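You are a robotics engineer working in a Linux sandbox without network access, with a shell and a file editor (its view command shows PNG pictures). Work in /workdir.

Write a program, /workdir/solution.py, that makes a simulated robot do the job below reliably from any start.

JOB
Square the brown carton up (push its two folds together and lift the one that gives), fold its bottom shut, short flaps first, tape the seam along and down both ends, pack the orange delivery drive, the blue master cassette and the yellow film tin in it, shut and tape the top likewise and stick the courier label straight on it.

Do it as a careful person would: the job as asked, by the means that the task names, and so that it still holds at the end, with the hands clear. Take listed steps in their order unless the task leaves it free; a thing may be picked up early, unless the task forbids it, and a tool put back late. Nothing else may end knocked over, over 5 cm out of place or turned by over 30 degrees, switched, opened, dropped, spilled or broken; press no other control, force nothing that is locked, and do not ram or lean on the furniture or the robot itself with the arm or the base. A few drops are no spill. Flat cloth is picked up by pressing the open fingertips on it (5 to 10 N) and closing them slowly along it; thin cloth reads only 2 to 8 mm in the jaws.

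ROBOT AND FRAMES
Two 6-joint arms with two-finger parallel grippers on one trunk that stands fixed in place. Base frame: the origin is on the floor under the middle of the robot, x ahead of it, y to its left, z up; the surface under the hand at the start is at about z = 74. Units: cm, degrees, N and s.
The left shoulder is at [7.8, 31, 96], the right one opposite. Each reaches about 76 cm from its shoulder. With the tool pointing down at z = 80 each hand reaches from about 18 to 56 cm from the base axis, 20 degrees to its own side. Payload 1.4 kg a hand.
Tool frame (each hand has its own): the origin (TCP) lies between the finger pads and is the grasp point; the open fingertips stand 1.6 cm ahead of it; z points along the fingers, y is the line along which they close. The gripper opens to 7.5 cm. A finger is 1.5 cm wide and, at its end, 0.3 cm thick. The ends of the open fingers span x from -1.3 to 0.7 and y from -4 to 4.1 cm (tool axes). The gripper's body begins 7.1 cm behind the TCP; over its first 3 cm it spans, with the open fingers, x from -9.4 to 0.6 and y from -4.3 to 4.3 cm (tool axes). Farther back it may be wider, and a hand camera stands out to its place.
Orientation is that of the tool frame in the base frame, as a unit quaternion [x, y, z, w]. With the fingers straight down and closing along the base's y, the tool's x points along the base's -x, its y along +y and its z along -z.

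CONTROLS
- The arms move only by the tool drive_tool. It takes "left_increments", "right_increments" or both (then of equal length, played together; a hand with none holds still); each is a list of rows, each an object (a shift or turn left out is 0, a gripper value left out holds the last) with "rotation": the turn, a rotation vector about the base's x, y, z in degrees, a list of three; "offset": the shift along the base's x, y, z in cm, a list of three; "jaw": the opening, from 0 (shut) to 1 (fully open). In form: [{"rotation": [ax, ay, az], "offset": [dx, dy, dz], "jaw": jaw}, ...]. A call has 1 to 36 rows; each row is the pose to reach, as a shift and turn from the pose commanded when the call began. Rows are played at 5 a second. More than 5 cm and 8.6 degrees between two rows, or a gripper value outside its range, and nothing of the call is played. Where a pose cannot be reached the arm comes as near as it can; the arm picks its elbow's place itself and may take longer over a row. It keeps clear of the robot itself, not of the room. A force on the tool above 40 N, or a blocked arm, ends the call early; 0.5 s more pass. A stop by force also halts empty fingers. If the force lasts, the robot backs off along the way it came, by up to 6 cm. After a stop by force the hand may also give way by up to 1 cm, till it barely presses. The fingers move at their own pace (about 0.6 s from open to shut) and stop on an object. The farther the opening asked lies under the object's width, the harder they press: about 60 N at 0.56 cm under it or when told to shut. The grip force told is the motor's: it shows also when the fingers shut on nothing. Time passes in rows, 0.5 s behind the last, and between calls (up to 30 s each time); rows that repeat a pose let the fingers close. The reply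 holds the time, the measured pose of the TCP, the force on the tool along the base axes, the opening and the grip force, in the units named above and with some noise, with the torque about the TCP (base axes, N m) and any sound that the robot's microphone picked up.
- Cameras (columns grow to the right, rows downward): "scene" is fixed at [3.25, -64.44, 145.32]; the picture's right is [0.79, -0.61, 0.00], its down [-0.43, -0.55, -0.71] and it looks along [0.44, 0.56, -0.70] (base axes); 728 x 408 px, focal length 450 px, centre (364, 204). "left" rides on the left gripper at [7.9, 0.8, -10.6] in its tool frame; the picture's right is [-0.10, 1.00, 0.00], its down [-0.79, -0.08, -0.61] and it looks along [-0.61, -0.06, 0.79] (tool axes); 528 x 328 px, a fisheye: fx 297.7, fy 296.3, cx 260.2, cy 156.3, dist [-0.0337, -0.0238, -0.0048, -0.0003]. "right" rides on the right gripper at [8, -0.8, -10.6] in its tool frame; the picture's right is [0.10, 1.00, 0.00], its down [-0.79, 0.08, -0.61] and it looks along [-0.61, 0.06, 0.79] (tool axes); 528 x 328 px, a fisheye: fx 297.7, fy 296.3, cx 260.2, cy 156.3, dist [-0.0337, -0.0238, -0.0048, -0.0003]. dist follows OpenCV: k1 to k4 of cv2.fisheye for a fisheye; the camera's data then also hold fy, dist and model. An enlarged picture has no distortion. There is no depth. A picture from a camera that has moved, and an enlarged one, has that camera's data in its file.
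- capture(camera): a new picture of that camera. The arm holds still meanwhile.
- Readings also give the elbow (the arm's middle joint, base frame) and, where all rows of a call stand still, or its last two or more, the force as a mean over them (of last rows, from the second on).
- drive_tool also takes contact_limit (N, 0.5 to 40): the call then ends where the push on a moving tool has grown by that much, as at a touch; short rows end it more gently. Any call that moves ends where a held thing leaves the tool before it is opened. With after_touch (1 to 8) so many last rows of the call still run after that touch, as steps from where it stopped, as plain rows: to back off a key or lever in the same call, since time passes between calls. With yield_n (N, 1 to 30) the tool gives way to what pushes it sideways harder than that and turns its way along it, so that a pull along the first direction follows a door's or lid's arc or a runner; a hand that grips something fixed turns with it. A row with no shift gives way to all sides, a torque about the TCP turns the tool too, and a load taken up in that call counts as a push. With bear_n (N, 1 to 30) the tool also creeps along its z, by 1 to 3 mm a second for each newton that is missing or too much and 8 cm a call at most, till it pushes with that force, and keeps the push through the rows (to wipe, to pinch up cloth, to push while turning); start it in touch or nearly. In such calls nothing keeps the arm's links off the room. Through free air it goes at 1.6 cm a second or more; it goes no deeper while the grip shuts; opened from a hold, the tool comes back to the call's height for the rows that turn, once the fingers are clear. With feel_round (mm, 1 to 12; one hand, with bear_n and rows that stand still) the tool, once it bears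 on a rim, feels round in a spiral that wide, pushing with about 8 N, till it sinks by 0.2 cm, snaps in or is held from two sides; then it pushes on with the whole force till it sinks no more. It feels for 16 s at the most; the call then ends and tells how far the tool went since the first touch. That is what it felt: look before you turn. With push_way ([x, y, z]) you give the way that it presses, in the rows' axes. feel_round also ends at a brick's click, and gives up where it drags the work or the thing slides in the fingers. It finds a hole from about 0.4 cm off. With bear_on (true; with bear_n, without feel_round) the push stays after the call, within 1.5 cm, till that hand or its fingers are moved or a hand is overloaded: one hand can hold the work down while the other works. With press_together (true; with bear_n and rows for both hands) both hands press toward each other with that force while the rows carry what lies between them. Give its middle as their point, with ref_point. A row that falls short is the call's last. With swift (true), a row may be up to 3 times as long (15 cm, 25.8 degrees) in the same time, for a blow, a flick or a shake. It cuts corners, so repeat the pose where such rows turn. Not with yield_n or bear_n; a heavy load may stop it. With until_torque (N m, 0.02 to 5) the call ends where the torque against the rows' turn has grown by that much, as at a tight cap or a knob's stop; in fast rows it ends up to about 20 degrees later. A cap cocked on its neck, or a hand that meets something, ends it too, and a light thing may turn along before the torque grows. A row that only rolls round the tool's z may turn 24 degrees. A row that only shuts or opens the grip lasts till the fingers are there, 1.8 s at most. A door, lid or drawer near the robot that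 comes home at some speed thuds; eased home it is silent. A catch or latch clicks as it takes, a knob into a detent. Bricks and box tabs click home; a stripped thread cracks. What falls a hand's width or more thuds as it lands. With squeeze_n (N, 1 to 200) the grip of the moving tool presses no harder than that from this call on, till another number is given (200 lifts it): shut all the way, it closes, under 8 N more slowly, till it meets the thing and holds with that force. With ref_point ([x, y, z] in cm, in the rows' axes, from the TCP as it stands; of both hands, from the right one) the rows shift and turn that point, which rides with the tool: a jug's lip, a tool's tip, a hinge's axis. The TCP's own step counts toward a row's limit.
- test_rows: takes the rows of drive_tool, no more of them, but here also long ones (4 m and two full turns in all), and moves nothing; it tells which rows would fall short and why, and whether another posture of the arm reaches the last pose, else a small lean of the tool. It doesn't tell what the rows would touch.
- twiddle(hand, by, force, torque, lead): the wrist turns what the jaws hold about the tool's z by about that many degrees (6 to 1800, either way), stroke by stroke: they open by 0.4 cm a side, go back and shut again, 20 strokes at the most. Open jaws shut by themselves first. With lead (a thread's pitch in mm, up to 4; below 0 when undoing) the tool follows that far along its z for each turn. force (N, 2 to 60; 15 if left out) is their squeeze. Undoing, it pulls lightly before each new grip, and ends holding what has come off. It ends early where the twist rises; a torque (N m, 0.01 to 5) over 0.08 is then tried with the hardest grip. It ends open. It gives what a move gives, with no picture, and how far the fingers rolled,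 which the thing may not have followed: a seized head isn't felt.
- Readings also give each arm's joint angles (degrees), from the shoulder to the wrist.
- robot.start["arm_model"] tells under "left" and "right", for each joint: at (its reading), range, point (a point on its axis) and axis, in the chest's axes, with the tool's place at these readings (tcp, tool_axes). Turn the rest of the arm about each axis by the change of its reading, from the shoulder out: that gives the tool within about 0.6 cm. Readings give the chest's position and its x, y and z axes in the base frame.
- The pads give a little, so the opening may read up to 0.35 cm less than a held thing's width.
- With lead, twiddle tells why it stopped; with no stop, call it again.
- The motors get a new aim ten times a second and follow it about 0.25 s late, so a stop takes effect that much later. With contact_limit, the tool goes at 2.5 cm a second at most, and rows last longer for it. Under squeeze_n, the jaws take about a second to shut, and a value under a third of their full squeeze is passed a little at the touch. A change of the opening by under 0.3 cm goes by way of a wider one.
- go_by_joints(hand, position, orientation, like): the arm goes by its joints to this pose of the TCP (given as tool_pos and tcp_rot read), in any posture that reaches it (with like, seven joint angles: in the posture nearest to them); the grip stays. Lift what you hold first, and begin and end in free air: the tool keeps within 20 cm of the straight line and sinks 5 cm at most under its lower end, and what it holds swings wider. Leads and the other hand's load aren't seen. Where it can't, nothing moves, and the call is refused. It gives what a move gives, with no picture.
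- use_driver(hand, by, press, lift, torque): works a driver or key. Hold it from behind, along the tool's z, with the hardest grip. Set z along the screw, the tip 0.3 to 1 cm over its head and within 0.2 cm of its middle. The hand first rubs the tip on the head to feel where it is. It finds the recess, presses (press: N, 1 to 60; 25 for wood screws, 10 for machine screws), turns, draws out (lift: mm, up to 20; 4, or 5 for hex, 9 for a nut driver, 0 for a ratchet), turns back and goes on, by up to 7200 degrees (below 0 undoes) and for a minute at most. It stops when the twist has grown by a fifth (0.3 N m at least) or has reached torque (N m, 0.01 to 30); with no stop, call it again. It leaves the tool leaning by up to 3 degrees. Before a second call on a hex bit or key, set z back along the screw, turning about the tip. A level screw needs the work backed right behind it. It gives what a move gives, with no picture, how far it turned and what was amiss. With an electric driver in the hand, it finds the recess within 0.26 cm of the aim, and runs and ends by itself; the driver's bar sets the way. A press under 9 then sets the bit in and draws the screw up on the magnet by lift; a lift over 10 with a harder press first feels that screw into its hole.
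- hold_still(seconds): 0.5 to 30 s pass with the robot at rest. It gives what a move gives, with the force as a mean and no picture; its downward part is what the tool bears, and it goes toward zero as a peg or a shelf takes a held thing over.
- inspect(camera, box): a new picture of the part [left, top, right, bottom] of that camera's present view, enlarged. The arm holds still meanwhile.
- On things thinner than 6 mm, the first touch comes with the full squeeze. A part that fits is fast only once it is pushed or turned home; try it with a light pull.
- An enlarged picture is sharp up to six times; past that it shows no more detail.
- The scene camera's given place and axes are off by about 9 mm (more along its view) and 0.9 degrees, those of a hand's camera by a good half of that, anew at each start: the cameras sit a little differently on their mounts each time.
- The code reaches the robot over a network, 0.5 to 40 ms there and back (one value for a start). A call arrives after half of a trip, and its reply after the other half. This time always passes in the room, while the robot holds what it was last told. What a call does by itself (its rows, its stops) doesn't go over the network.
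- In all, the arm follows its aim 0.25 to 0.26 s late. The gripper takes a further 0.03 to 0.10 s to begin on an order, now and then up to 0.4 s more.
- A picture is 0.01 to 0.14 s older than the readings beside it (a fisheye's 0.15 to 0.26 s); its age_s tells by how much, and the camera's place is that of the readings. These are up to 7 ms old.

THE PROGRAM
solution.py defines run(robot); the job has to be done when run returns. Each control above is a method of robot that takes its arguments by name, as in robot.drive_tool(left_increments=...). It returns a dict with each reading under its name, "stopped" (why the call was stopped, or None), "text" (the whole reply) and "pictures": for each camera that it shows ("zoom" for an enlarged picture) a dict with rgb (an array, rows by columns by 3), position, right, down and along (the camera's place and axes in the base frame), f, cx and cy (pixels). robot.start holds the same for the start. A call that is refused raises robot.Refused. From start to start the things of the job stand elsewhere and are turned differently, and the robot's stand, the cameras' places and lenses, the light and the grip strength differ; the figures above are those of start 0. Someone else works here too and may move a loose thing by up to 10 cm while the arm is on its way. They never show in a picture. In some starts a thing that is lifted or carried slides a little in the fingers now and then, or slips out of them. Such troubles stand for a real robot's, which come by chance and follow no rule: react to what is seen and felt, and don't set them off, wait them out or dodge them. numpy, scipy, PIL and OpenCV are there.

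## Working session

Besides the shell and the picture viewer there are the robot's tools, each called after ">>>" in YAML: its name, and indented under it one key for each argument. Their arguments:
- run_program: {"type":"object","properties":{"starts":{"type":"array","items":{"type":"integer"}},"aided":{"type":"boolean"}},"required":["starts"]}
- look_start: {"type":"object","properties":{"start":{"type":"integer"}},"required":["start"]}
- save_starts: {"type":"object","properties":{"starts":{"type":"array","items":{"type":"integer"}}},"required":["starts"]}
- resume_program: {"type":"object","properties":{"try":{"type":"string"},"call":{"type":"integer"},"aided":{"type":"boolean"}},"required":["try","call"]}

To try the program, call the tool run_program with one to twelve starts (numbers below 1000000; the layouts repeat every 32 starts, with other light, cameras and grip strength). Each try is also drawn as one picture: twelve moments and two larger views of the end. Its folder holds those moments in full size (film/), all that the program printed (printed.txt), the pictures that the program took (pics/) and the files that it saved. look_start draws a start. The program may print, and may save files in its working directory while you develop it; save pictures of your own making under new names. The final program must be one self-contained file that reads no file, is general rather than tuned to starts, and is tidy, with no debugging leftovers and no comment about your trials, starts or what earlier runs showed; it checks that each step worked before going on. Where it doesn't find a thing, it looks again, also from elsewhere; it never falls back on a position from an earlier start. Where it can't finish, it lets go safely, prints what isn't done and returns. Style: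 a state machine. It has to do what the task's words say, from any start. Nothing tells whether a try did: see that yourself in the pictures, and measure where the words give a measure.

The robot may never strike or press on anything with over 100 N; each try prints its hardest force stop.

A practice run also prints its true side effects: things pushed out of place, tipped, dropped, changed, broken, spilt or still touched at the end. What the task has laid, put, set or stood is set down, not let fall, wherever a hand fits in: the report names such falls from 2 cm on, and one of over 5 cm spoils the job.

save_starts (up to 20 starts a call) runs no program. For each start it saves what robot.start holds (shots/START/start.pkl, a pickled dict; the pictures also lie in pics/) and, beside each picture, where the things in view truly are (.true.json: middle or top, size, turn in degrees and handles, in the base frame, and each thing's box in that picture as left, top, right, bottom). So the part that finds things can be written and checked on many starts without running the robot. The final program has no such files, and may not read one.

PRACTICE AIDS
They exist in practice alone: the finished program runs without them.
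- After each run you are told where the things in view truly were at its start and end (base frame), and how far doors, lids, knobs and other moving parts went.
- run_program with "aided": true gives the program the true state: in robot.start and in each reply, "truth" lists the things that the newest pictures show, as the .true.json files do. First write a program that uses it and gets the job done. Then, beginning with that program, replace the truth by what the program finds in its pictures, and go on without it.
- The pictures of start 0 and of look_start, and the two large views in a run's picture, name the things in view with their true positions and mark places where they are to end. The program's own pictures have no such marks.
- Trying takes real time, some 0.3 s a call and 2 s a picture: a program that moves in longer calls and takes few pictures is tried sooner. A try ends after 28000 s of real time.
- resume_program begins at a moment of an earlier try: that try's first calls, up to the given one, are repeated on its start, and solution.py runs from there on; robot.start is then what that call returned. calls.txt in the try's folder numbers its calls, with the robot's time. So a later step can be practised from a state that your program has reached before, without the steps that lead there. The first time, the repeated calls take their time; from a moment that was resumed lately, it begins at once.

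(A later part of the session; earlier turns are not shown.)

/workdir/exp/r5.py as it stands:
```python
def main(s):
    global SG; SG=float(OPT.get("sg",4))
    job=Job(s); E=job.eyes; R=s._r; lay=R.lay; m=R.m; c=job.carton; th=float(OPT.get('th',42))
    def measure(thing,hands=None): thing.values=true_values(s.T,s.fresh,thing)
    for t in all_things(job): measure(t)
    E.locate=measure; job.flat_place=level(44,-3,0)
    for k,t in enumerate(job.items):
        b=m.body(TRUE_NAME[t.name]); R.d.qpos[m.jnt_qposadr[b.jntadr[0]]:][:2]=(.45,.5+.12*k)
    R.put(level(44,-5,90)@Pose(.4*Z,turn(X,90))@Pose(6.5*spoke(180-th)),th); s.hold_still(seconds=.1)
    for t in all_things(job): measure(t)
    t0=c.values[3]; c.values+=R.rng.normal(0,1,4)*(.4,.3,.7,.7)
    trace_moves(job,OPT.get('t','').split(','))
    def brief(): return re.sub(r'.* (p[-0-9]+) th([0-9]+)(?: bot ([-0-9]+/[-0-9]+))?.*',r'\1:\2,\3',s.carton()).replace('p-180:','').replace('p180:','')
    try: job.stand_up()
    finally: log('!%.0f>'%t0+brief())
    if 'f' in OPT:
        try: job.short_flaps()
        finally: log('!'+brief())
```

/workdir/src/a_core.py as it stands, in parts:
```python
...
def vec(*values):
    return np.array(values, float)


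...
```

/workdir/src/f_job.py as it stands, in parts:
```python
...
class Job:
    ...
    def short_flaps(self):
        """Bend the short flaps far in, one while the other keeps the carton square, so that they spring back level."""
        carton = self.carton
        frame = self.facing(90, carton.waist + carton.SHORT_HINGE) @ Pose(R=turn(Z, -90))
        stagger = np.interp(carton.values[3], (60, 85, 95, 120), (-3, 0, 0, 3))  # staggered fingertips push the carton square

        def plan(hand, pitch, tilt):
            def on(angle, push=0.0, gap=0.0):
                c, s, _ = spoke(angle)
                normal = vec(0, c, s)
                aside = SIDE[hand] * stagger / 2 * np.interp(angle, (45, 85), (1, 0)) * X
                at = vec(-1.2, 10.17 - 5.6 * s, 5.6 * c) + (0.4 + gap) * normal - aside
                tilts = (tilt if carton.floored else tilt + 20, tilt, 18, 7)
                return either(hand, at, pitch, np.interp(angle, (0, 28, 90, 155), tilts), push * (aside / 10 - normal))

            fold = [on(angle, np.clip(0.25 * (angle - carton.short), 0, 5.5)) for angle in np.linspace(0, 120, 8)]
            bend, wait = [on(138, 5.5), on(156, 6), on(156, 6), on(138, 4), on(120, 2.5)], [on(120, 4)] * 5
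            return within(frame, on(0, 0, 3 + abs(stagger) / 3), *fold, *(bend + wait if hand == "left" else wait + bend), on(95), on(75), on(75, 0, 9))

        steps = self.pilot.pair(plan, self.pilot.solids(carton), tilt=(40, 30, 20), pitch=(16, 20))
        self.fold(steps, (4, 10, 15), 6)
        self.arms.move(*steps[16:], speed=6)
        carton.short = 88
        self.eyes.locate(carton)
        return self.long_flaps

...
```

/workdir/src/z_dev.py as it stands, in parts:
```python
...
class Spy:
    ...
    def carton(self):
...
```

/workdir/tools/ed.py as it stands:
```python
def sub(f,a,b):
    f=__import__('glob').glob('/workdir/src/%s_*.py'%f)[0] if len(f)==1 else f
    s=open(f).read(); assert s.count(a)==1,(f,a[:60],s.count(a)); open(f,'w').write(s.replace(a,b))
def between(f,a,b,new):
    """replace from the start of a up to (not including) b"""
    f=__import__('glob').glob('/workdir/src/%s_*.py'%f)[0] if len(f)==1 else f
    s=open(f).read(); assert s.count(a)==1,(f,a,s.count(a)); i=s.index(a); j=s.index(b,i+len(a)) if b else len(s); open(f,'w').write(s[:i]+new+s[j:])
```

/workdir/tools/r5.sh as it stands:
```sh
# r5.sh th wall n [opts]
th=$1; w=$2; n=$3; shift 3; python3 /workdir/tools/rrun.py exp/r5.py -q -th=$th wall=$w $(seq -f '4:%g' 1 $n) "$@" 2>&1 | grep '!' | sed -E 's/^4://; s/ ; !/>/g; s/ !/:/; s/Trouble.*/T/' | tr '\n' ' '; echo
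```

```bash
cd /workdir && cat src/a_core.py src/b_things.py
```

```text
import collections
import contextlib
import itertools
import math
import re

import cv2
import numpy as np
from scipy.spatial import ConvexHull
from scipy.spatial.transform import Rotation

# ---------------------------------------------------------------- geometry

X, Y, Z = np.eye(3)
NOTHING = np.zeros(3)
DOWN = np.diag([-1.0, 1.0, -1.0])
TIP = np.array([-0.3, 0.0, 1.6])  # the end of the shut fingers, in the tool frame
SIDE = {"left": 1, "right": -1}
HANDS = tuple(SIDE)
OTHER = {"left": "right", "right": "left"}
TABLE = 74.0
OPENING = 7.5


class Trouble(Exception):
    """A step did not do what it was meant to do."""


def vec(*values):
    return np.array(values, float)


def unit(v):
    return np.asarray(v, float) / np.linalg.norm(v)


def spoke(degrees):
    """The level unit vector with that heading: cosine, sine, 0."""
    return vec(math.cos(math.radians(degrees)), math.sin(math.radians(degrees)), 0)


def heading(v):
    return math.degrees(math.atan2(v[1], v[0]))


def wrap(degrees, period=360.0):
    return (degrees + period / 2) % period - period / 2


def from_rotvec(degrees):
    return cv2.Rodrigues(np.radians(np.asarray(degrees, float)))[0]


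def to_rotvec(matrix):
    return Rotation.from_matrix(matrix).as_rotvec(degrees=True)


def turn(axis, degrees):
    return from_rotvec(axis * degrees)


class Pose:
    """A rigid frame: origin p and axes R (as columns). As a tool's pose it may carry a force that a tool point exerts."""

    def __init__(self, p=NOTHING, R=np.eye(3), force=NOTHING, point=NOTHING):
        self.p, self.R, self.force, self.point = np.array(p, float), np.array(R, float), np.array(force, float), point

    def __matmul__(self, other):
        if isinstance(other, Pose):
            return Pose(self.p + self.R @ other.p, self.R @ other.R, self.R @ other.force, other.point)
        return np.asarray(other, float) @ self.R.T + self.p

    def inv(self):
        return Pose(-self.R.T @ self.p, self.R.T)

    def shifted(self, offset):
        return Pose(self.p + offset, self.R)

    def toward(self, other, share):
        spin = from_rotvec(share * to_rotvec(other.R @ self.R.T))
        return Pose(self.p + share * (other.p - self.p), spin @ self.R, self.force + share * (other.force - self.force),
                    other.point if other.force.any() else self.point)

    def gap(self, other):
        """Distance and angle to another pose."""
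        return vec(np.linalg.norm(other.p - self.p), np.linalg.norm(to_rotvec(other.R @ self.R.T)))


def placing(point, at, axes, force=NOTHING):
    """The pose with these axes whose own `point` lies at `at` and exerts `force` there."""
    return Pose(np.asarray(at, float) - axes @ point, axes, force, point)


def level(x, y, yaw, height=0.0):
    """A frame on the table, or that high over it."""
    return Pose((x, y, TABLE + height), turn(Z, yaw))


def finger(hand, at, pitch=0.0, tilt=0.0, force=NOTHING, yaw=0.0, roll=0.0):
    """The pose with the fingertips at `at`: pitched to point ahead, and tilted out to the hand's own side."""
    axes = turn(Z, yaw) @ turn(Y, -pitch) @ turn(X, -SIDE[hand] * tilt) @ turn(Z, -SIDE[hand] * roll) @ DOWN
    return placing(TIP, at, axes, force)


def within(frame, *steps):
    """Steps, {hand: Pose}, that are given in a frame, in the base frame."""
    return [{hand: frame @ pose for hand, pose in step.items()} for step in steps]


    """Steps for both hands, from the steps of each."""
    return [{**a, **b} for a, b in zip(left, right)]


def either(hand, at, pitch, tilt, force=NOTHING):
    """A step with the left fingertips at `at`, or for the right hand its mirror image."""
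    mirror = vec(1, SIDE[hand], 1)
    return {hand: finger(hand, mirror * at, pitch, tilt, mirror * force)}


# ---------------------------------------------------------------- arms

class ArmModel:
    """Kinematics of one arm in the base frame."""

    USED = [0, 1, 3, 4, 5, 6]
    STIFFNESS = np.radians([8000.0, 8000.0, 8000.0, 1000.0, 1000.0, 1000.0])  # N cm per degree
    SHOULDER, UPPER, FORE, CUFF, WRIST = (2.0, 0.0, 4.09), 26.4, (24.5, 6.0), 7.4, (-4.39, 0.0, -16.62)

    def __init__(self, model, chest):
        self.at = np.array(model["at"], float)[self.USED]
        self.low, self.high = np.array(model["range"], float)[self.USED].T
        self.high[3] -= 6.0  # the wrist meets the forearm before its stop
        self.points = chest @ np.array(model["point"], float)[self.USED]
        self.axes = np.array([chest.R @ unit(model["axis"][k]) for k in self.USED])
        axes = Rotation.from_matrix(np.array(model["tool_axes"]).T).as_matrix()
        self.tool = chest @ Pose(model["tcp"], axes)
        self.bias = np.zeros(6)  # true joint angles less their readings
        self.seat = Pose()  # takes the arm from where it is said to stand to where it does

    def chain(self, joints):
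        """Tool pose, and each joint's point and axis."""
        R, p = self.seat.R, self.seat.p
        points, axes = np.empty((6, 3)), np.empty((6, 3))
        for k, angle in enumerate(np.radians(joints - self.at)):
            points[k], axes[k] = R @ self.points[k] + p, R @ self.axes[k]
            R = R @ cv2.Rodrigues(self.axes[k] * angle)[0]
            p = points[k] - R @ self.points[k]
        return Pose(p, R) @ self.tool, points, axes

    def posture(self, goal):
        """Joint angles for a pose in closed form, whatever the joints' ranges."""
        goal = self.seat.inv() @ goal
        wrist, base = goal @ self.WRIST, self.points[0]
        swing = heading(wrist - base)
        plane = turn(Z, swing)
        x, _, z = (plane.T @ goal.R).T
        pitch = heading((z[0], -z[2]))
        level = turn(Y, pitch) @ -Z
        roll = heading((level @ x, np.cross(level, x) @ z))
        out, _, up = plane.T @ (wrist - base) - self.SHOULDER - self.CUFF * turn(Y, pitch) @ X
        upper, fore = self.UPPER, math.hypot(*self.FORE)
        bend = math.acos(np.clip((out ** 2 + up ** 2 - upper ** 2 - fore ** 2) / (2 * upper * fore), -1, 0.995))
        lift = heading((up, out)) - heading((upper + fore * math.cos(bend), fore * math.sin(bend)))
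        elbow = math.degrees(bend) + heading(self.FORE)
        side, lean = np.sign(self.axes[0, 2]), math.degrees(math.asin(np.clip(z[1], -1, 1)))
        return vec(side * swing, lift, elbow, pitch - lift - elbow + 90, 90 - side * lean, side * roll)

    def solve(self, goal, margin=3.0):
        """Joint angles for a pose, place before turn, and the degrees (1 mm as one) that they miss it by."""
        low, high = self.low + self.bias + margin, self.high + self.bias - margin
        joints = np.clip(self.posture(goal), low, high)
        for _ in range(30):
            pose, points, axes = self.chain(joints)
            spin = cv2.Rodrigues(goal.R @ pose.R.T)[0].ravel()
            error = np.concatenate([goal.p - pose.p, 3.0 * spin])
            J = np.vstack([np.cross(axes, pose.p - points).T, 3.0 * axes.T])
            push = J.T @ error
            for _ in range(2):
                step = np.degrees(np.linalg.solve(J.T @ J + (0.05 + error @ error) * np.eye(6), push))
                held = ((joints <= low) & (step < 0)) | ((joints >= high) & (step > 0))
                if not held.any():
                    break
                J[:, held], push[held] = 0.0, 0.0
            if np.abs(step).max() < 0.02:
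                break
            joints = np.clip(joints + step * min(1.0, 25.0 / np.abs(step).max()), low, high)
        return joints, 10 * np.linalg.norm(error[:3]) + math.degrees(np.linalg.norm(spin))

    def room(self, joints):
        """Degrees left to the nearest joint limit."""
        return min((joints - self.bias - self.low).min(), (self.high + self.bias - joints).min())

    def give(self, joints, point):
        """How far each joint gives way, in degrees for each newton on a tool point."""
        pose, points, axes = self.chain(joints)
        return np.cross(axes, pose @ point - points) / self.STIFFNESS[:, None]


class Arms:
    """Both arms. A step, {hand: Pose}, tells where the tools are to be; the orders allow for the soft joints."""

    SHORTFALL = r"(left|right) hand out of reach.*?row (\d+).*?short by ([\d.]+) cm and ([\d.]+) degrees"

    def __init__(self, robot):
        self.robot, self.reading = robot, robot.start
        chest = Pose(robot.start["chest position"], np.array(robot.start["chest axes"]).T)
        self.model = {hand: ArmModel(robot.start["arm_model"][hand], chest) for hand in HANDS}
        self.load = {hand: (0.0, NOTHING) for hand in HANDS}  # weight carried, and where in the tool
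        self.aim, self.sent, self.heard = {}, {}, []
        self.adrift = {}  # by how many cm the commanded pose is in doubt, after stops and rows that fell short
        for hand in HANDS:
            self.take_as_read(hand)

    def take_as_read(self, hand, adrift=0.0):
        self.aim[hand], self.sent[hand], self.adrift[hand] = self.pose(hand), self.read_pose(hand), adrift

    def anchor(self, hand):
        """Make a hand's commanded pose known again, by ordering outright the pose that it is read at."""
        if self.adrift[hand]:
            position, orientation, joints = (self.reading[hand + name] for name in ("_tool_pos", "_tcp_rot", "_joint angles"))
            self.take_as_read(hand)
            with contextlib.suppress(self.robot.Refused):
                self.reading = self.robot.go_by_joints(hand=hand, position=position, orientation=orientation, like=joints)

    def read_pose(self, hand):
        return Pose(self.reading[hand + "_tool_pos"], Rotation.from_quat(self.reading[hand + "_tcp_rot"]).as_matrix())

    def rest(self):
        self.reading = self.robot.hold_still(seconds=0.5)

    def joints(self, hand):
        return np.array(self.reading[hand + "_joint angles"], float)[ArmModel.USED] + self.model[hand].bias

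    def pose(self, hand):
        return self.model[hand].chain(self.joints(hand))[0]

    def tip(self, hand):
        return self.pose(hand) @ TIP

    def lag(self):
        """How far fingertips are from where they are meant to be."""
        return max(np.linalg.norm(self.tip(hand) - self.aim[hand] @ TIP) for hand in HANDS)

    def width(self, hand):
        return self.reading[hand + "_width"]

    def strained(self, hand, joints, pose):
        """The joint angles to order so that the arm rests at `joints` with its load and the pose's force."""
        model, (weight, centre) = self.model[hand], self.load[hand]
        pushes = ((pose.force, pose.point), (weight * Z, centre))
        return joints + sum(model.give(joints, point) @ force for force, point in pushes if force.any())

    def order(self, hand, pose):
        model = self.model[hand]
        joints = self.strained(hand, model.solve(pose, 4.0)[0], pose)
        if model.room(joints) < 3.0:
            joints = model.solve(model.chain(joints)[0])[0]
        return model.seat.inv() @ model.chain(joints - model.bias)[0]

    def push(self, hand, point=TIP):
        """The force that a tool point exerts, from how far the joints have given way."""
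        model, joints = self.model[hand], self.joints(hand)
        ordered = model.solve(model.seat @ self.sent[hand], -10.0)[0] + model.bias
        return np.linalg.lstsq(model.give(joints, point), ordered - self.strained(hand, joints, Pose()), rcond=None)[0]

    def move(self, *steps, speed=15.0, spin=38.0, jaws=None, dwell=0, **options):
        """Go straight through the steps at cm/s and degrees/s; `jaws` gives openings in cm."""
        jaws = jaws or {}
        path = [{hand: self.aim[hand] for hand in HANDS if any(hand in step for step in (jaws, *steps))}]
        clock = [0.0]
        for step in steps or [{}]:
            pairs = [(path[-1][hand], pose) for hand, pose in step.items()]
            times = [max(*a.gap(b) / (speed, spin), np.linalg.norm(a.force - b.force) / (3 * speed)) for a, b in pairs]
            clock.append(clock[-1] + max(times + [1e-3]))
            path.append({**path[-1], **step})
        rows = [{hand: self.sent[hand] for hand in path[0]}]
        for moment in np.linspace(0, clock[-1], math.ceil(5 * clock[-1]) + 1)[1:]:
            leg, share = divmod(np.interp(moment, clock, np.arange(len(clock))) - 1e-9, 1)
            before, after, last = path[int(leg)], path[int(leg) + 1], rows[-1]
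            row = {hand: self.order(hand, before[hand].toward(after[hand], share)) for hand in last}
            parts = int(np.max([last[hand].gap(row[hand]) / (4.9, 8.4) for hand in last])) + 1
            rows += [{hand: last[hand].toward(row[hand], (k + 1) / parts) for hand in last} for k in range(parts)]
        rows = rows[1:] + rows[-1:] * dwell
        for chunk in np.array_split(rows, math.ceil(len(rows) / 36)):
            self.play(chunk, jaws, options)
        self.aim.update(path[-1])

    def play(self, rows, jaws, options):
        call = {}
        for hand in rows[0]:
            begin = self.sent[hand]
            jaw = {"jaw": float(jaws[hand] / OPENING)} if hand in jaws else {}
            call[hand + "_increments"] = [{"offset": (row[hand].p - begin.p).tolist(),
                                           "rotation": to_rotvec(row[hand].R @ begin.R.T).tolist(), **jaw} for row in rows]
        self.reading = self.robot.drive_tool(**call, **options)
        self.heard.append(str(self.reading.get("heard") or ""))
        if self.reading["stopped"]:
            for hand in HANDS:
                self.take_as_read(hand, 1.0)
            raise Trouble(self.reading["stopped"])
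        played = len(rows)
        for hand, row, length, angle in re.findall(self.SHORTFALL, self.reading["text"]):
            played = min(played, int(row))
            self.adrift[hand] += 0.1 + float(length) + float(angle) / 8
        self.sent.update(rows[played - 1])
        if max(self.adrift.values()) > 4.0:
            for hand in rows[0]:
                self.anchor(hand)
                self.aim[hand] = self.pose(hand)
            raise Trouble("a pose was out of reach")
        if played < len(rows):
            self.play(rows[played:], jaws, options)
# ---------------------------------------------------------------- things

CORNERS = np.array(list(itertools.product((-1.0, 1.0), repeat=3)))


def block(centre, *halves):
    """Corners of a block, from its centre and three half edges."""
    return centre + CORNERS @ np.array(halves, float)


def slab(xs, ys, zs):
    return np.array(list(itertools.product(xs, ys, zs)), float)


def sheet(length, width):
    """A grid of points on a rectangle round the origin."""
    steps = np.linspace(-0.5, 0.5, 60)
    return slab(length * steps, width * steps, [0]).reshape(60, 60, 3)


def drum(x, y, radius, zs):
    return np.array([vec(x, y, z) + radius * spoke(angle) for z in zs for angle in range(0, 360, 15)])


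class Thing:
    """A thing on the table, made of convex parts. Its values are x, y, yaw and whatever else shapes it.

    `patches` tells which parts show which colour; a later patch covers an earlier one.
    """

    YAWS = range(0, 180, 6)

    def __init__(self, name, parts, patches):
        self.name, self.own_parts, self.patches, self.values = name, parts, patches, None

    @property
    def frame(self):
        return level(*self.values[:3])

    def parts(self, values=None):
        frame = self.frame if values is None else level(*values)
        return [frame @ part for part in self.own_parts]

    def variants(self):
        """What the values after x, y and yaw may be."""
        return [self.values[3:]]

    def bounds(self, values=None):
        """The middle and the radius of a ball round the thing."""
        corners = np.vstack(self.parts(values))
        middle = (corners.min(0) + corners.max(0)) / 2
        return middle, np.linalg.norm(corners - middle, axis=1).max()


class Item(Thing):
    """A thing to pack. It lies in the carton `place` cm from the middle and `layer` cm over the floor."""

    def __init__(self, name, colour, size, sticker, place, layer=0.0):
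        self.length, self.width, self.height = size
        self.colour, self.place, self.layer, self.round = colour, place, layer, self.length == self.width
        self.radius = self.width / 2 if self.round else math.hypot(self.length, self.width) / 2
        body = drum(0, 0, self.radius, (0, self.height)) if self.round else block(self.height / 2 * Z, *np.diag(size) / 2)
        super().__init__(name, [body, block(self.height * Z, *np.diag([*sticker, 0.05]) / 2)], {colour: [0], "pale": [1]})


class Gun(Thing):
    """The tape gun, lying on its side: the origin is under the middle of the roll and the handle points along -x."""

    YAWS = range(-180, 180, 6)
    ROLLER, GRIP, MIDDLE, WEIGHT = vec(10.7, -5.85, 2.9), vec(-9.7, -2.55, 2.9), vec(-1.9, -0.85, 2.9), 4.7
    SLIDING_HOLD = Pose(GRIP, turn(Y, -30) @ DOWN)
    TAPING_HOLD = Pose(GRIP, turn(Y, -30) @ turn(Z, 180) @ DOWN)

    def __init__(self):
        roll, hub, roller = drum(0, 0, 5.15, (0.5, 5.3)), drum(0, 0, 3.65, (5.3, 5.5)), drum(*self.ROLLER[:2], 1.25, (0.4, 5.4))
        handle = slab((-18.75, -6.7), (-3.55, -1.55), (1.3, 4.5))
        super().__init__("tape gun", [roll, hub, handle, roller], {"orange": [0], "red": [2, 1]})


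class Feeder(Thing):
    """The label feeder: the origin is under the middle of the label, which juts out along -x."""

    YAWS = range(-66, 67, 6)

    def __init__(self):
        body, label = slab((-1.9, 9.2), (-5.7, 5.7), (0, 7.3)), slab((-5, 3.6), (-2.8, 2.8), (7.4, 7.5))
        super().__init__("label feeder", [body, label, slab((-5, 0), (-2.8, 2.8), (0, 7.4))], {"dark": [0], "pale": [1]})


class Carton(Thing):
    """The carton. Its values are x, y, the heading of the long walls and the angle between neighbouring walls.

    `lying`, it rests on a long wall, whose middle x and y give. Standing, it rests on open flaps or (`floored`) on
    its shut bottom; `short` and `long` then tell how far the upper flaps are folded, from 0 (open) to 90 (shut).
    """

    LENGTH, WIDTH, CARD, FLAP, SHORT_HINGE, LONG_HINGE = 20.0, 13.0, 0.35, 6.65, 4.45, 4.8
    FLAT, AJAR, SLANTED = 2.0, 14.0, 48.0  # between the walls: as it comes, once the creases have given, and sprung back from square
    CREASED, SPRUNG = 28.0, 45.0  # the short flaps once they hold the carton square, and the long ones when let go

    def __init__(self):
        super().__init__("carton", [], {"card": range(9)})
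        self.lying, self.floored, self.taped, self.short, self.long = True, False, False, 0, 0

    @property
    def waist(self):
        """Height of the standing walls' middle over the table."""
        return self.LONG_HINGE + (0.3 if self.floored else self.FLAP)

    @property
    def lid(self):
        """Height of the shut long flaps over the table."""
        return self.waist + self.LONG_HINGE + self.CARD / 2

    def variants(self):
        return [[self.FLAT], [self.SLANTED / 2], [self.SLANTED]] if self.lying else super().variants()

    def parts(self, values=None):
        x, y, yaw, corner = self.values if values is None else values
        across = spoke(180 - corner)
        short, long = across * self.WIDTH / 2, X * self.LENGTH / 2
        frame = (level(x, y, yaw, self.CARD) @ Pose(R=turn(X, 90)) @ Pose(short) if self.lying
                 else level(x, y, yaw, self.waist))
        walls = ((long, short, np.cross(across, Z), self.SHORT_HINGE, self.short), (short, long, Y, self.LONG_HINGE, self.long))
        skin = self.CARD * max(across[1], 0.3)
        plates = [block(NOTHING, long + skin * X, short + skin * across, Z * self.LONG_HINGE)]
        for (middle, half, normal, hinge, upper), side in itertools.product(walls, (1, -1)):
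            out = side * normal
            centre = side * middle + out * self.CARD / 2
            for end, angle in ((Z, upper), (-Z, 90 * self.floored)):
                c, s, _ = spoke(angle)
                leaf = (c * end - s * out) * self.FLAP / 2
                plates.append(block(centre + end * hinge + leaf, half - 0.3 * unit(half), leaf,
                                    (c * out + s * end) * self.CARD / 2))
        return list(frame @ np.array(plates))


class Solids:
    """Convex parts to keep away from."""

    def __init__(self, parts):
        planes = [np.unique(ConvexHull(part).equations.round(3), axis=0) for part in parts] or [[(0, 0, 0, 99.0)]]
        self.firsts = np.cumsum([0] + [len(some) for some in planes[:-1]])
        self.planes = np.vstack(planes)

    def distance(self, points):
        return np.maximum.reduceat(points @ self.planes[:, :3].T + self.planes[:, 3], self.firsts, axis=-1).min(-1)
```

```bash
cd /workdir && time (for th in 44 50 56; do bash tools/r5.sh $th .33 16 -f=1; done)
```

```text
1:41>83,42/38>87,90/88 2:41>81,35/30>87,88/89 3:41>79,24/28>87,86/86 4:41>72,3/3>87,90/86 5:41>81,26/32>87,87/87 6:41>82,36/25>87,90/89 7:41>71,0/6>75,0/24> T 8:41>78,23/25>87,90/80 9:41>80,27/29>87,89/87 10:41>72,17/6>87,90/88 11:41>81,39/17>81,39/17 12:41>82,34/32>87,88/87 13:41>77,16/23>87,89/88 14:41>82,40/31>87,90/88 15:41>56,> T 16:41>79,33/4>78,32/4 
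1:47>83,39/38>87,90/88 2:48>82,37/29>87,87/89 3:48>80,27/32>87,87/86 4:48>78,21/27 ; ROOM -0.4 short_flaps.plan {'hand': 'left', 'tilt': 40, 'pitch': 20}>87,90/87 5:48>79,27/26>87,86/88 6:48>81,34/25>87,90/89 7:48>79,24/29 ; ROOM -4.1 short_flaps.plan {'hand': 'left', 'tilt': 40, 'pitch': 20} ; #13 stopped: force stop left q[25. 53. 22. 76. 76. 22.]>87,88/72> T 8:47>74,18/16>87,90/79 9:48>81,30/30>87,89/87 10:48>81,34/26>87,86/88 11:48>80,36/17>87,78/90 12:48>81,33/29>87,88/87 13:47>82,33/33>87,89/88 14:47>82,36/28>87,90/88 15:48>68,15/12 ; ROOM -0.0 short_flaps.plan {'hand': 'right', 'tilt': 30, 'pitch': 20}>87,87/78 16:48>79,32/3>77,31/3> T 
1:54>83,39/37>87,90/89 2:54>83,38/27>87,87/89 3:54>80,28/27 ; ROOM -0.2 short_flaps.plan {'hand': 'right', 'tilt': 40, 'pitch': 20}>87,86/85 4:54>79,24/26>87,90/87 5:54>82,33/32>87,86/88 6:54>81,32/25>87,90/88 7:54>80,26/31>87,87/72 8:54>72,13/12>87,90/79 9:54>82,33/32>87,89/87 10:54>81,32/26>87,86/87 11:54>82,34/29>87,79/90 12:54>83,36/36>87,88/87 13:54>82,32/31>87,88/87 14:54>83,40/30>87,89/88 15:54>73,20/0>87,85/66> T 16:54>80,31/0>87,79/88 
real	1m43.684s
user	3m16.526s
sys	0m0.722s
```

```bash
cd /workdir && python3 tools/rrun.py exp/r5.py -th=44 wall=.33 4:11 -f=1 -t=fold 2>&1 | tail -50 | cut -c1-220; sed -n '/def trace_moves/,/^def /p' src/z_dev.py
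```

```text
== 4:11 mu 0.936 tor 0.000513 fr 1.29 crease 1.11 mass 0.07 wall 0.33 mut 0.423
!41>81,39/17
#10 t26 fold L[1.4,2.2,2.0] F0,-0,-0 w-0.1| R[-9.5,1.7,2.8] F1,-0,-2 w-0.1|  box 45.2,2.1,85.4 y6 r-0 p-180 th81 bot 38/19/-4/0
  #11 HIT left bottom flap|left_body 10.5
#11 t28 fold L[2.7,0.9,-5.7] F-1,-1,-10 w-0.1| R[-15.0,0.7,-6.1] F0,-0,-0 w-0.1|  box 44.5,5.6,87.0 y2 r-10 p-179 th85 bot 54/17/-3/0 top 0/0/1/0
  #12 HIT left bottom flap|left_body 8.4
#12 t30 fold L[0.7,1.5,-3.5] F-0,-1,-4 w-0.1| R[-16.6,1.1,-6.6] F-0,-0,-1 w-0.1|  box 44.8,3.6,85.6 y4 r-1 p-180 th83 bot 46/17/-3/0
  #13 HIT left bottom flap|left_body 4.1
!81,39/17
def trace_moves(job, states):
    A = job.arms; inner = A.move
    def move(*a, **k):
        import sys; f = sys._getframe(1).f_code.co_name
        for part in ([[x] for x in a] if f + '+' in states and a else [a]):
            try: inner(*part, **k)
            finally:
                if f in states or f + '+' in states: status(job, f[:5])
    A.move = move

def drive(job, state, until=None):
```

```bash
cd /workdir && python3 - <<'E'
import sys; sys.path.insert(0,'tools')
from ed import *
sub('f',"""                at = vec(-1.2, 10.17 - 5.6 * s, 5.6 * c) + (0.4 + gap) * normal - aside
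""","""                reach = 5.6 if carton.floored else np.interp(angle, (0, 17, 34, 51), (4.1, 4.2, 4.6, 5.6))  # low enough to meet a creased flap
                at = vec(-1.2, 10.17 - reach * s, reach * c) + (0.4 + gap) * normal - aside
""")
E
time (for th in 44 50 56; do bash tools/r5.sh $th .33 16 -f=1; done)
```

```text
1:41>83,42/38>87,90/88 2:41>81,35/30>87,88/88 3:41>79,24/28>87,85/86 4:41>72,3/3>71,3/19> T 5:41>81,26/32>87,86/85 6:41>82,36/25>87,90/88 7:41>71,0/6>p171:59,0/5> T 8:41>78,23/25>87,90/82 9:41>80,27/29>87,89/87 10:41>72,17/6>87,89/88 11:41>81,39/17>87,79/89 12:41>82,34/32>87,88/85 13:41>77,16/23>87,88/88 14:41>82,40/31>87,89/88 15:41>56,> T 16:41>79,33/4>87,81/86 
1:47>83,39/38>87,90/88 2:48>82,37/29>87,88/89 3:48>80,27/32>87,85/86 4:48>78,21/27 ; ROOM -0.4 short_flaps.plan {'hand': 'left', 'tilt': 40, 'pitch': 20}>87,85/86 5:48>79,27/26>87,87/86 6:48>81,34/25>87,90/88 7:48>79,24/29 ; ROOM -4.1 short_flaps.plan {'hand': 'left', 'tilt': 40, 'pitch': 20}>82,30/35> T 8:47>74,18/16>87,90/82 9:48>81,30/30>87,89/86 10:48>81,34/26>87,85/88 11:48>80,36/17>87,79/89 12:48>81,33/29>87,88/86 13:47>82,33/33>87,88/88 14:47>82,36/28>87,89/88 15:48>68,15/12>49,8/7> T 16:48>79,32/3>87,81/86 
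1:54>83,39/37>87,90/88 2:54>83,38/27>87,88/89 3:54>80,28/27 ; ROOM -0.2 short_flaps.plan {'hand': 'right', 'tilt': 40, 'pitch': 20}>87,83/86 4:54>79,24/26>87,89/86 5:54>82,33/32>87,86/87 6:54>81,32/25>87,90/88 7:54>80,26/31>87,73/51> T 8:54>72,13/12>87,90/82 9:54>82,33/32>87,89/86 10:54>81,32/26>87,85/88 11:54>82,34/29>87,79/88 12:54>83,36/36>87,88/86 13:54>82,32/31>87,88/88 14:54>83,40/30>87,88/88 15:54>73,20/0>79,31/9> T 16:54>80,31/0>87,81/85 
real	1m35.268s
user	3m2.848s
sys	0m0.603s
```

```bash
cd /workdir && python3 - <<'E'
import sys; sys.path.insert(0,'tools')
from ed import *
sub('f',"""                reach = 5.6 if carton.floored else np.interp(angle, (0, 17, 34, 51), (4.1, 4.2, 4.6, 5.6))  # low enough to meet a creased flap
""","""                reach = np.interp(angle, (0, 34, 51), (4.1, 4.6, 5.6)) if creased else 5.6
""")
sub('f',"""(-3, 0, 0, 3))  # staggered fingertips push the carton square
""","""(-3, 0, 0, 3))  # staggered fingertips push the carton square
        creased = not carton.floored and abs(carton.values[3] - 90) < 14
""")
E
time (for th in 44 50 56; do bash tools/r5.sh $th .33 16 -f=1; done) | sed -E 's/ ; ROOM[^}]*\}//g; s/[0-9]+:[0-9]+>[0-9]+,[0-9]+\/[0-9]+>87,[7-9][0-9]\/[7-9][0-9] /ok /g'; python3 tools/rrun.py exp/r1.py -q 4 | tail -5
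```

```text
ok ok ok ok ok ok 7:41>71,0/6>75,0/24> T ok ok ok ok ok ok ok 15:41>56,> T ok 
ok ok ok ok ok ok 7:48>79,24/29>83,37/40> T ok ok ok ok ok ok ok ok ok 
ok ok ok ok ok ok ok ok ok ok ok ok ok ok 15:54>73,20/0>87,85/66> T ok 
4 ROOM -8.9 turn_gun.plan {'yaw': 3.0, 'nearer': 0, 'aside': -38.0} ; ! Trouble('the tape did not take on the flaps') ['taped:24', 'tape:720', 'begin_seam:94']
real	1m23.933s
user	2m37.783s
sys	0m0.579s
```

```bash
cd /workdir && cat exp/r1.py; grep -n "rip\|heard" tools/*.py | head; cat exp/a2.py
```

```text
def main(s):
    job=Job(s); E=job.eyes; R=s._r; lay=R.lay; m=R.m
    def measure(thing,hands=None): thing.values=true_values(s.T,s.fresh,thing); return True
    V=type('V',(),dict(area=lambda *a:9)); E.look=lambda c:[V()]; E.tape_contrast=lambda *a:np.ones(3); E.find_label=lambda *a:(1,0); Taper.sight=lambda *a:None; Taper.check=staticmethod(lambda *a:None)
    def survey(*a):
        for t in all_things(job): measure(t)
        E.front=lay['table'][0]
    sh=R.T0.get('yellow t-shirt',{}).get('centre',[lay['table'][0]+26,56.3])
    def bare(p): return np.min([p[...,0]-lay['table'][0],lay['table'][0]+41-p[...,0],np.maximum(sh[1]-10-p[...,1],sh[0]-14-p[...,0])],0)
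    E.measure,E.survey,E.bare_table=measure,survey,bare
    trace_moves(job,OPT.get('t','').split(','))
    def drag(item,way):
        b=m.body(TRUE_NAME[item.name]); R.d.qpos[m.jnt_qposadr[b.jntadr[0]]:][:2]=way[-1][:2]/100; s.hold_still(seconds=.1); measure(item)
    job.drag=drag
    tape=job.tape
    def square_up():
        c=job.carton; R.put(c.frame@Pose(.4*Z,turn(X,90))@Pose(6.5*spoke(132)),48); s.hold_still(seconds=.1); measure(c); E.locate(c); return job.stand_up
    job.square_up=square_up
    def taped():
        for w in('left','right','front','back'):
            j=w+(' top flap' if job.carton.floored else ' bottom flap')
            if w in('front','back'): m.joint(j).range[:]=(1.555,1.575)
        q=R.d.joint('left wall').qpos[0]; m.joint('left wall').range[:]=(q-.01,q+.01)
        return tape()
    job.tape=taped
    def until(job,name):
        if name=='plan': log('  flat',f1(job.flat_place.p[:2]),'tape',f1(job.tape_place.p[:2]),'%.0f'%heading(job.tape_place.R[:,0]),'pack',f1(job.pack_place.p[:2]),'%.0f'%heading(job.pack_place.R[:,0]))
        if name=='clear': log('  ',[f1(t.values[:2],0) for t in job.items])
        if name=='pack':
            B,_=true_box(s.T); log('  ',[f1(B.inv()@s.T[TRUE_NAME[t.name]]['centre'])+' t%.0f'%s.T[TRUE_NAME[t.name]]['tilt'] for t in job.items if t not in job.unpacked])
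        if name in OPT.get('v','').split(','): snap(s,true_box(s.T)[0].p,25)
        return name==OPT.get('u')
    drive(job,job.survey,until); log('! done t%.0f n%d'%(job.arms.reading['t'],s.n))
tools/kin.py:16:    job=Job(R); A=job.arms; A.reading=dict(d); E=job.eyes; rooms={}; A.heard=[""]
tools/ne.py:17:            p=B.inv()@(c+R@vec(14.1,-5,0)); h=(r['reply'].get('heard') or '').replace('snap','S').replace('rip','r').replace(', ','')
tools/play.py:35:        print('#%d n%d'%(k,max(len(r['args'].get(h+'_increments',[])) for h in HANDS)),*['%s %s F%s'%(h[0],f1(P.A.tip(h)-74*Z),f1(y[h+'_force'],0)) for h in HANDS],Spy.carton(P),y.get('heard') or '')
tools/play.py:44:        print('#%d'%k,'read',f1(B.inv()@(E@Gun.ROLLER)),'true',f1(B.inv()@(c+R@vec(14.1,-5,0))),'handle',f1(E.inv()@g['handles'][0]),'dir %.1f %.1f'%(heading(d)-10.6,heading(d[::2])),'w%.2f'%A.width('right'),'g%.0f'%r['reply']['right_grip_force'],r['reply'].get('heard') or '')
tools/rrun.py:17:    return '\n'.join(['== %s %s'%(a,' '.join('%s %.3g'%kv for kv in R.P.items()))]+OUT) if not quiet else a+' '+' ; '.join(l.strip() for l in OUT if l.startswith('!') or 'stopped' in l or ('-h' in sys.argv and 'HIT' in l) or 'ROOM' in l)
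tools/side.py:14:            p=B.inv()@(c+R@vec(14.1,-5,0)); q=B0.inv()@(E@Gun.ROLLER); h=(r['reply'].get('heard') or '').replace('snap','S').replace('rip','r').replace(', ','')
tools/tp.py:16:            rows.append((k,B.inv()@(c+R@vec(14.1,-5,0)),B.inv()@(E@Gun.ROLLER),(r['reply'].get('heard') or '').replace('rip','*').replace('snap','S').replace(', ','')))
# whole job with real vision; logs errors against the truth (if aided)
import functools, builtins
def instrument(job,s):
    E=job.eyes; aided=bool(s.T); inner=E.measure; fit=E.fit; F=[]
    def f(*a): r=fit(*a); F.append(r); return r
    def measure(t,views,*a):
        F.clear(); ok=inner(t,views,*a); sh,v=max(F,key=lambda r:r[0]); e=0*v
        if aided:
            try: e=v-true_values(s.T,s.fresh,t); e[2]=wrap(e[2],180)*(t.name!='film tin')
            except Exception: pass
        if not ok or sh<.5 or (abs(e)>vec(2.5,1.5,5,6,15)[:len(e)]).any(): log('  #%d see %s %s %.2f err %s'%(s.n,t.name.split()[-1],'' if ok else 'NO',sh,f1(e)))
        print(s.n,t.name,'%.2f'%sh,f1(e),file=open('shares.txt','a'))
        return ok
    E.measure,E.fit=measure,f
    sight=Taper.sight
    def logged(self,*views):
        before=self.lid; sight(self,*views); log('  #%d sight shift %.1f roller'%(s.n,(before.inv()@self.lid.p)[1]),f1(self.roller())); aided and status(job,'  ')
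    Taper.sight=logged; roll=Taper.roll; U=[]
    Taper.roll=lambda *a,**k:(lambda r:(U.append('.x'[r]),r)[1])(roll(*a,**k))
    for nm,w in (('up_far_end','on the far end'),('begin_seam','on the flaps'),('finish_seam','along the seam'),('down_near_end','on the near end')):
        setattr(Taper,nm,lambda t,g=getattr(Taper,nm),w=w:(U.clear(),g(t),log('  #%d'%s.n,w,''.join(U)))[1])
    fl=E.find_label; E.find_label=lambda *a:(lambda r:(log('  #%d label %.2f skew %.1f'%(s.n,*r)),r)[1])(fl(*a))
    tc=E.tape_contrast; E.tape_contrast=lambda *a:(lambda r:(log('  #%d contrast'%s.n,' '.join('--' if np.isnan(x) else '%.0f'%(100*x) for x in r)),r)[1])(tc(*a))
    ar=View.area; View.area=lambda v,c,*a:(lambda r:(print(s.n,'area',c,'%.1f'%r,file=open('shares.txt','a')),r)[1])(ar(v,c,*a))
    pu=job.arms.push
    def push(*a):
        import sys; r=pu(*a)
        if sys._getframe(1).f_code.co_name=='feel': print(s.n,'feel',f1(r),file=open('shares.txt','a'))
        return r
    job.arms.push=push; lg=job.arms.lag
    job.arms.lag=lambda:(lambda r:(print(s.n,'lag %.1f'%r,file=open('shares.txt','a')),r)[1])(lg())
    globals()['print']=lambda *a,**k: builtins.print(*a,**k) if 'file' in k else (log('!! #%d'%s.n,*a),aided and ':' in str(a[0]) and 'Not done' not in a[0] and status(job,'  '))
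    def wrapstate(name):
        g=getattr(job,name)
        @functools.wraps(g)
        def state():
            t0=time.process_time(); nxt=g()
            if aided: status(job,'== %s'%name)
            else: log('#%d t%.0f == %s'%(s.n,job.arms.reading['t'],name))
            snapshot(job,nxt and nxt.__name__); s.save()
            if name=='plan': log('  front %.0f flat'%E.front,f1(job.flat_place.p[:2],0),'tape',f1(job.tape_place.p[:2],0),'%.0f'%heading(job.tape_place.R[:,0]),'pack',f1(job.pack_place.p[:2],0),'%.0f'%heading(job.pack_place.R[:,0]))
            if name=='look_inside' and aided and not job.unpacked:
                B,_=true_box(s.T,s.fresh); log('  ',[f1(B.inv()@s.T[TRUE_NAME[t.name]]['centre'])+' t%.0f'%s.T[TRUE_NAME[t.name]]['tilt'] for t in job.items if t not in job.unpacked])
            if name in OPT.get('v','').split(','): snap(s,job.carton.bounds()[0],18)
            return None if name==OPT.get('u') else nxt
        setattr(job,name,state)
    for n in STATES: 
        if hasattr(job,n): wrapstate(n)
    if 'r' in OPT:
        left=[int(OPT['r'])]; rec=job.recover
        def recover(*a):
            left[0]-=1
            if left[0]<0: snap(s,job.carton.bounds()[0],25); return False
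            return rec(*a)
        job.recover=recover
STATES='survey turn_gun plan clear lay_out square_up widen stand_up spread_flaps short_flaps long_flaps take_gun tape lay_gun_down check_tape turn_over pack look_inside take_label stick_label check_label tidy'.split()
def main(s):
    job=Job(s); instrument(job,s); trace_moves(job,OPT.get('t','').split(','))
    if s.saved: name=restore(job,s.saved); job.survey=getattr(job,OPT.get('s') or name)
    job.run(); log('cpu %.0f'%time.process_time())
```

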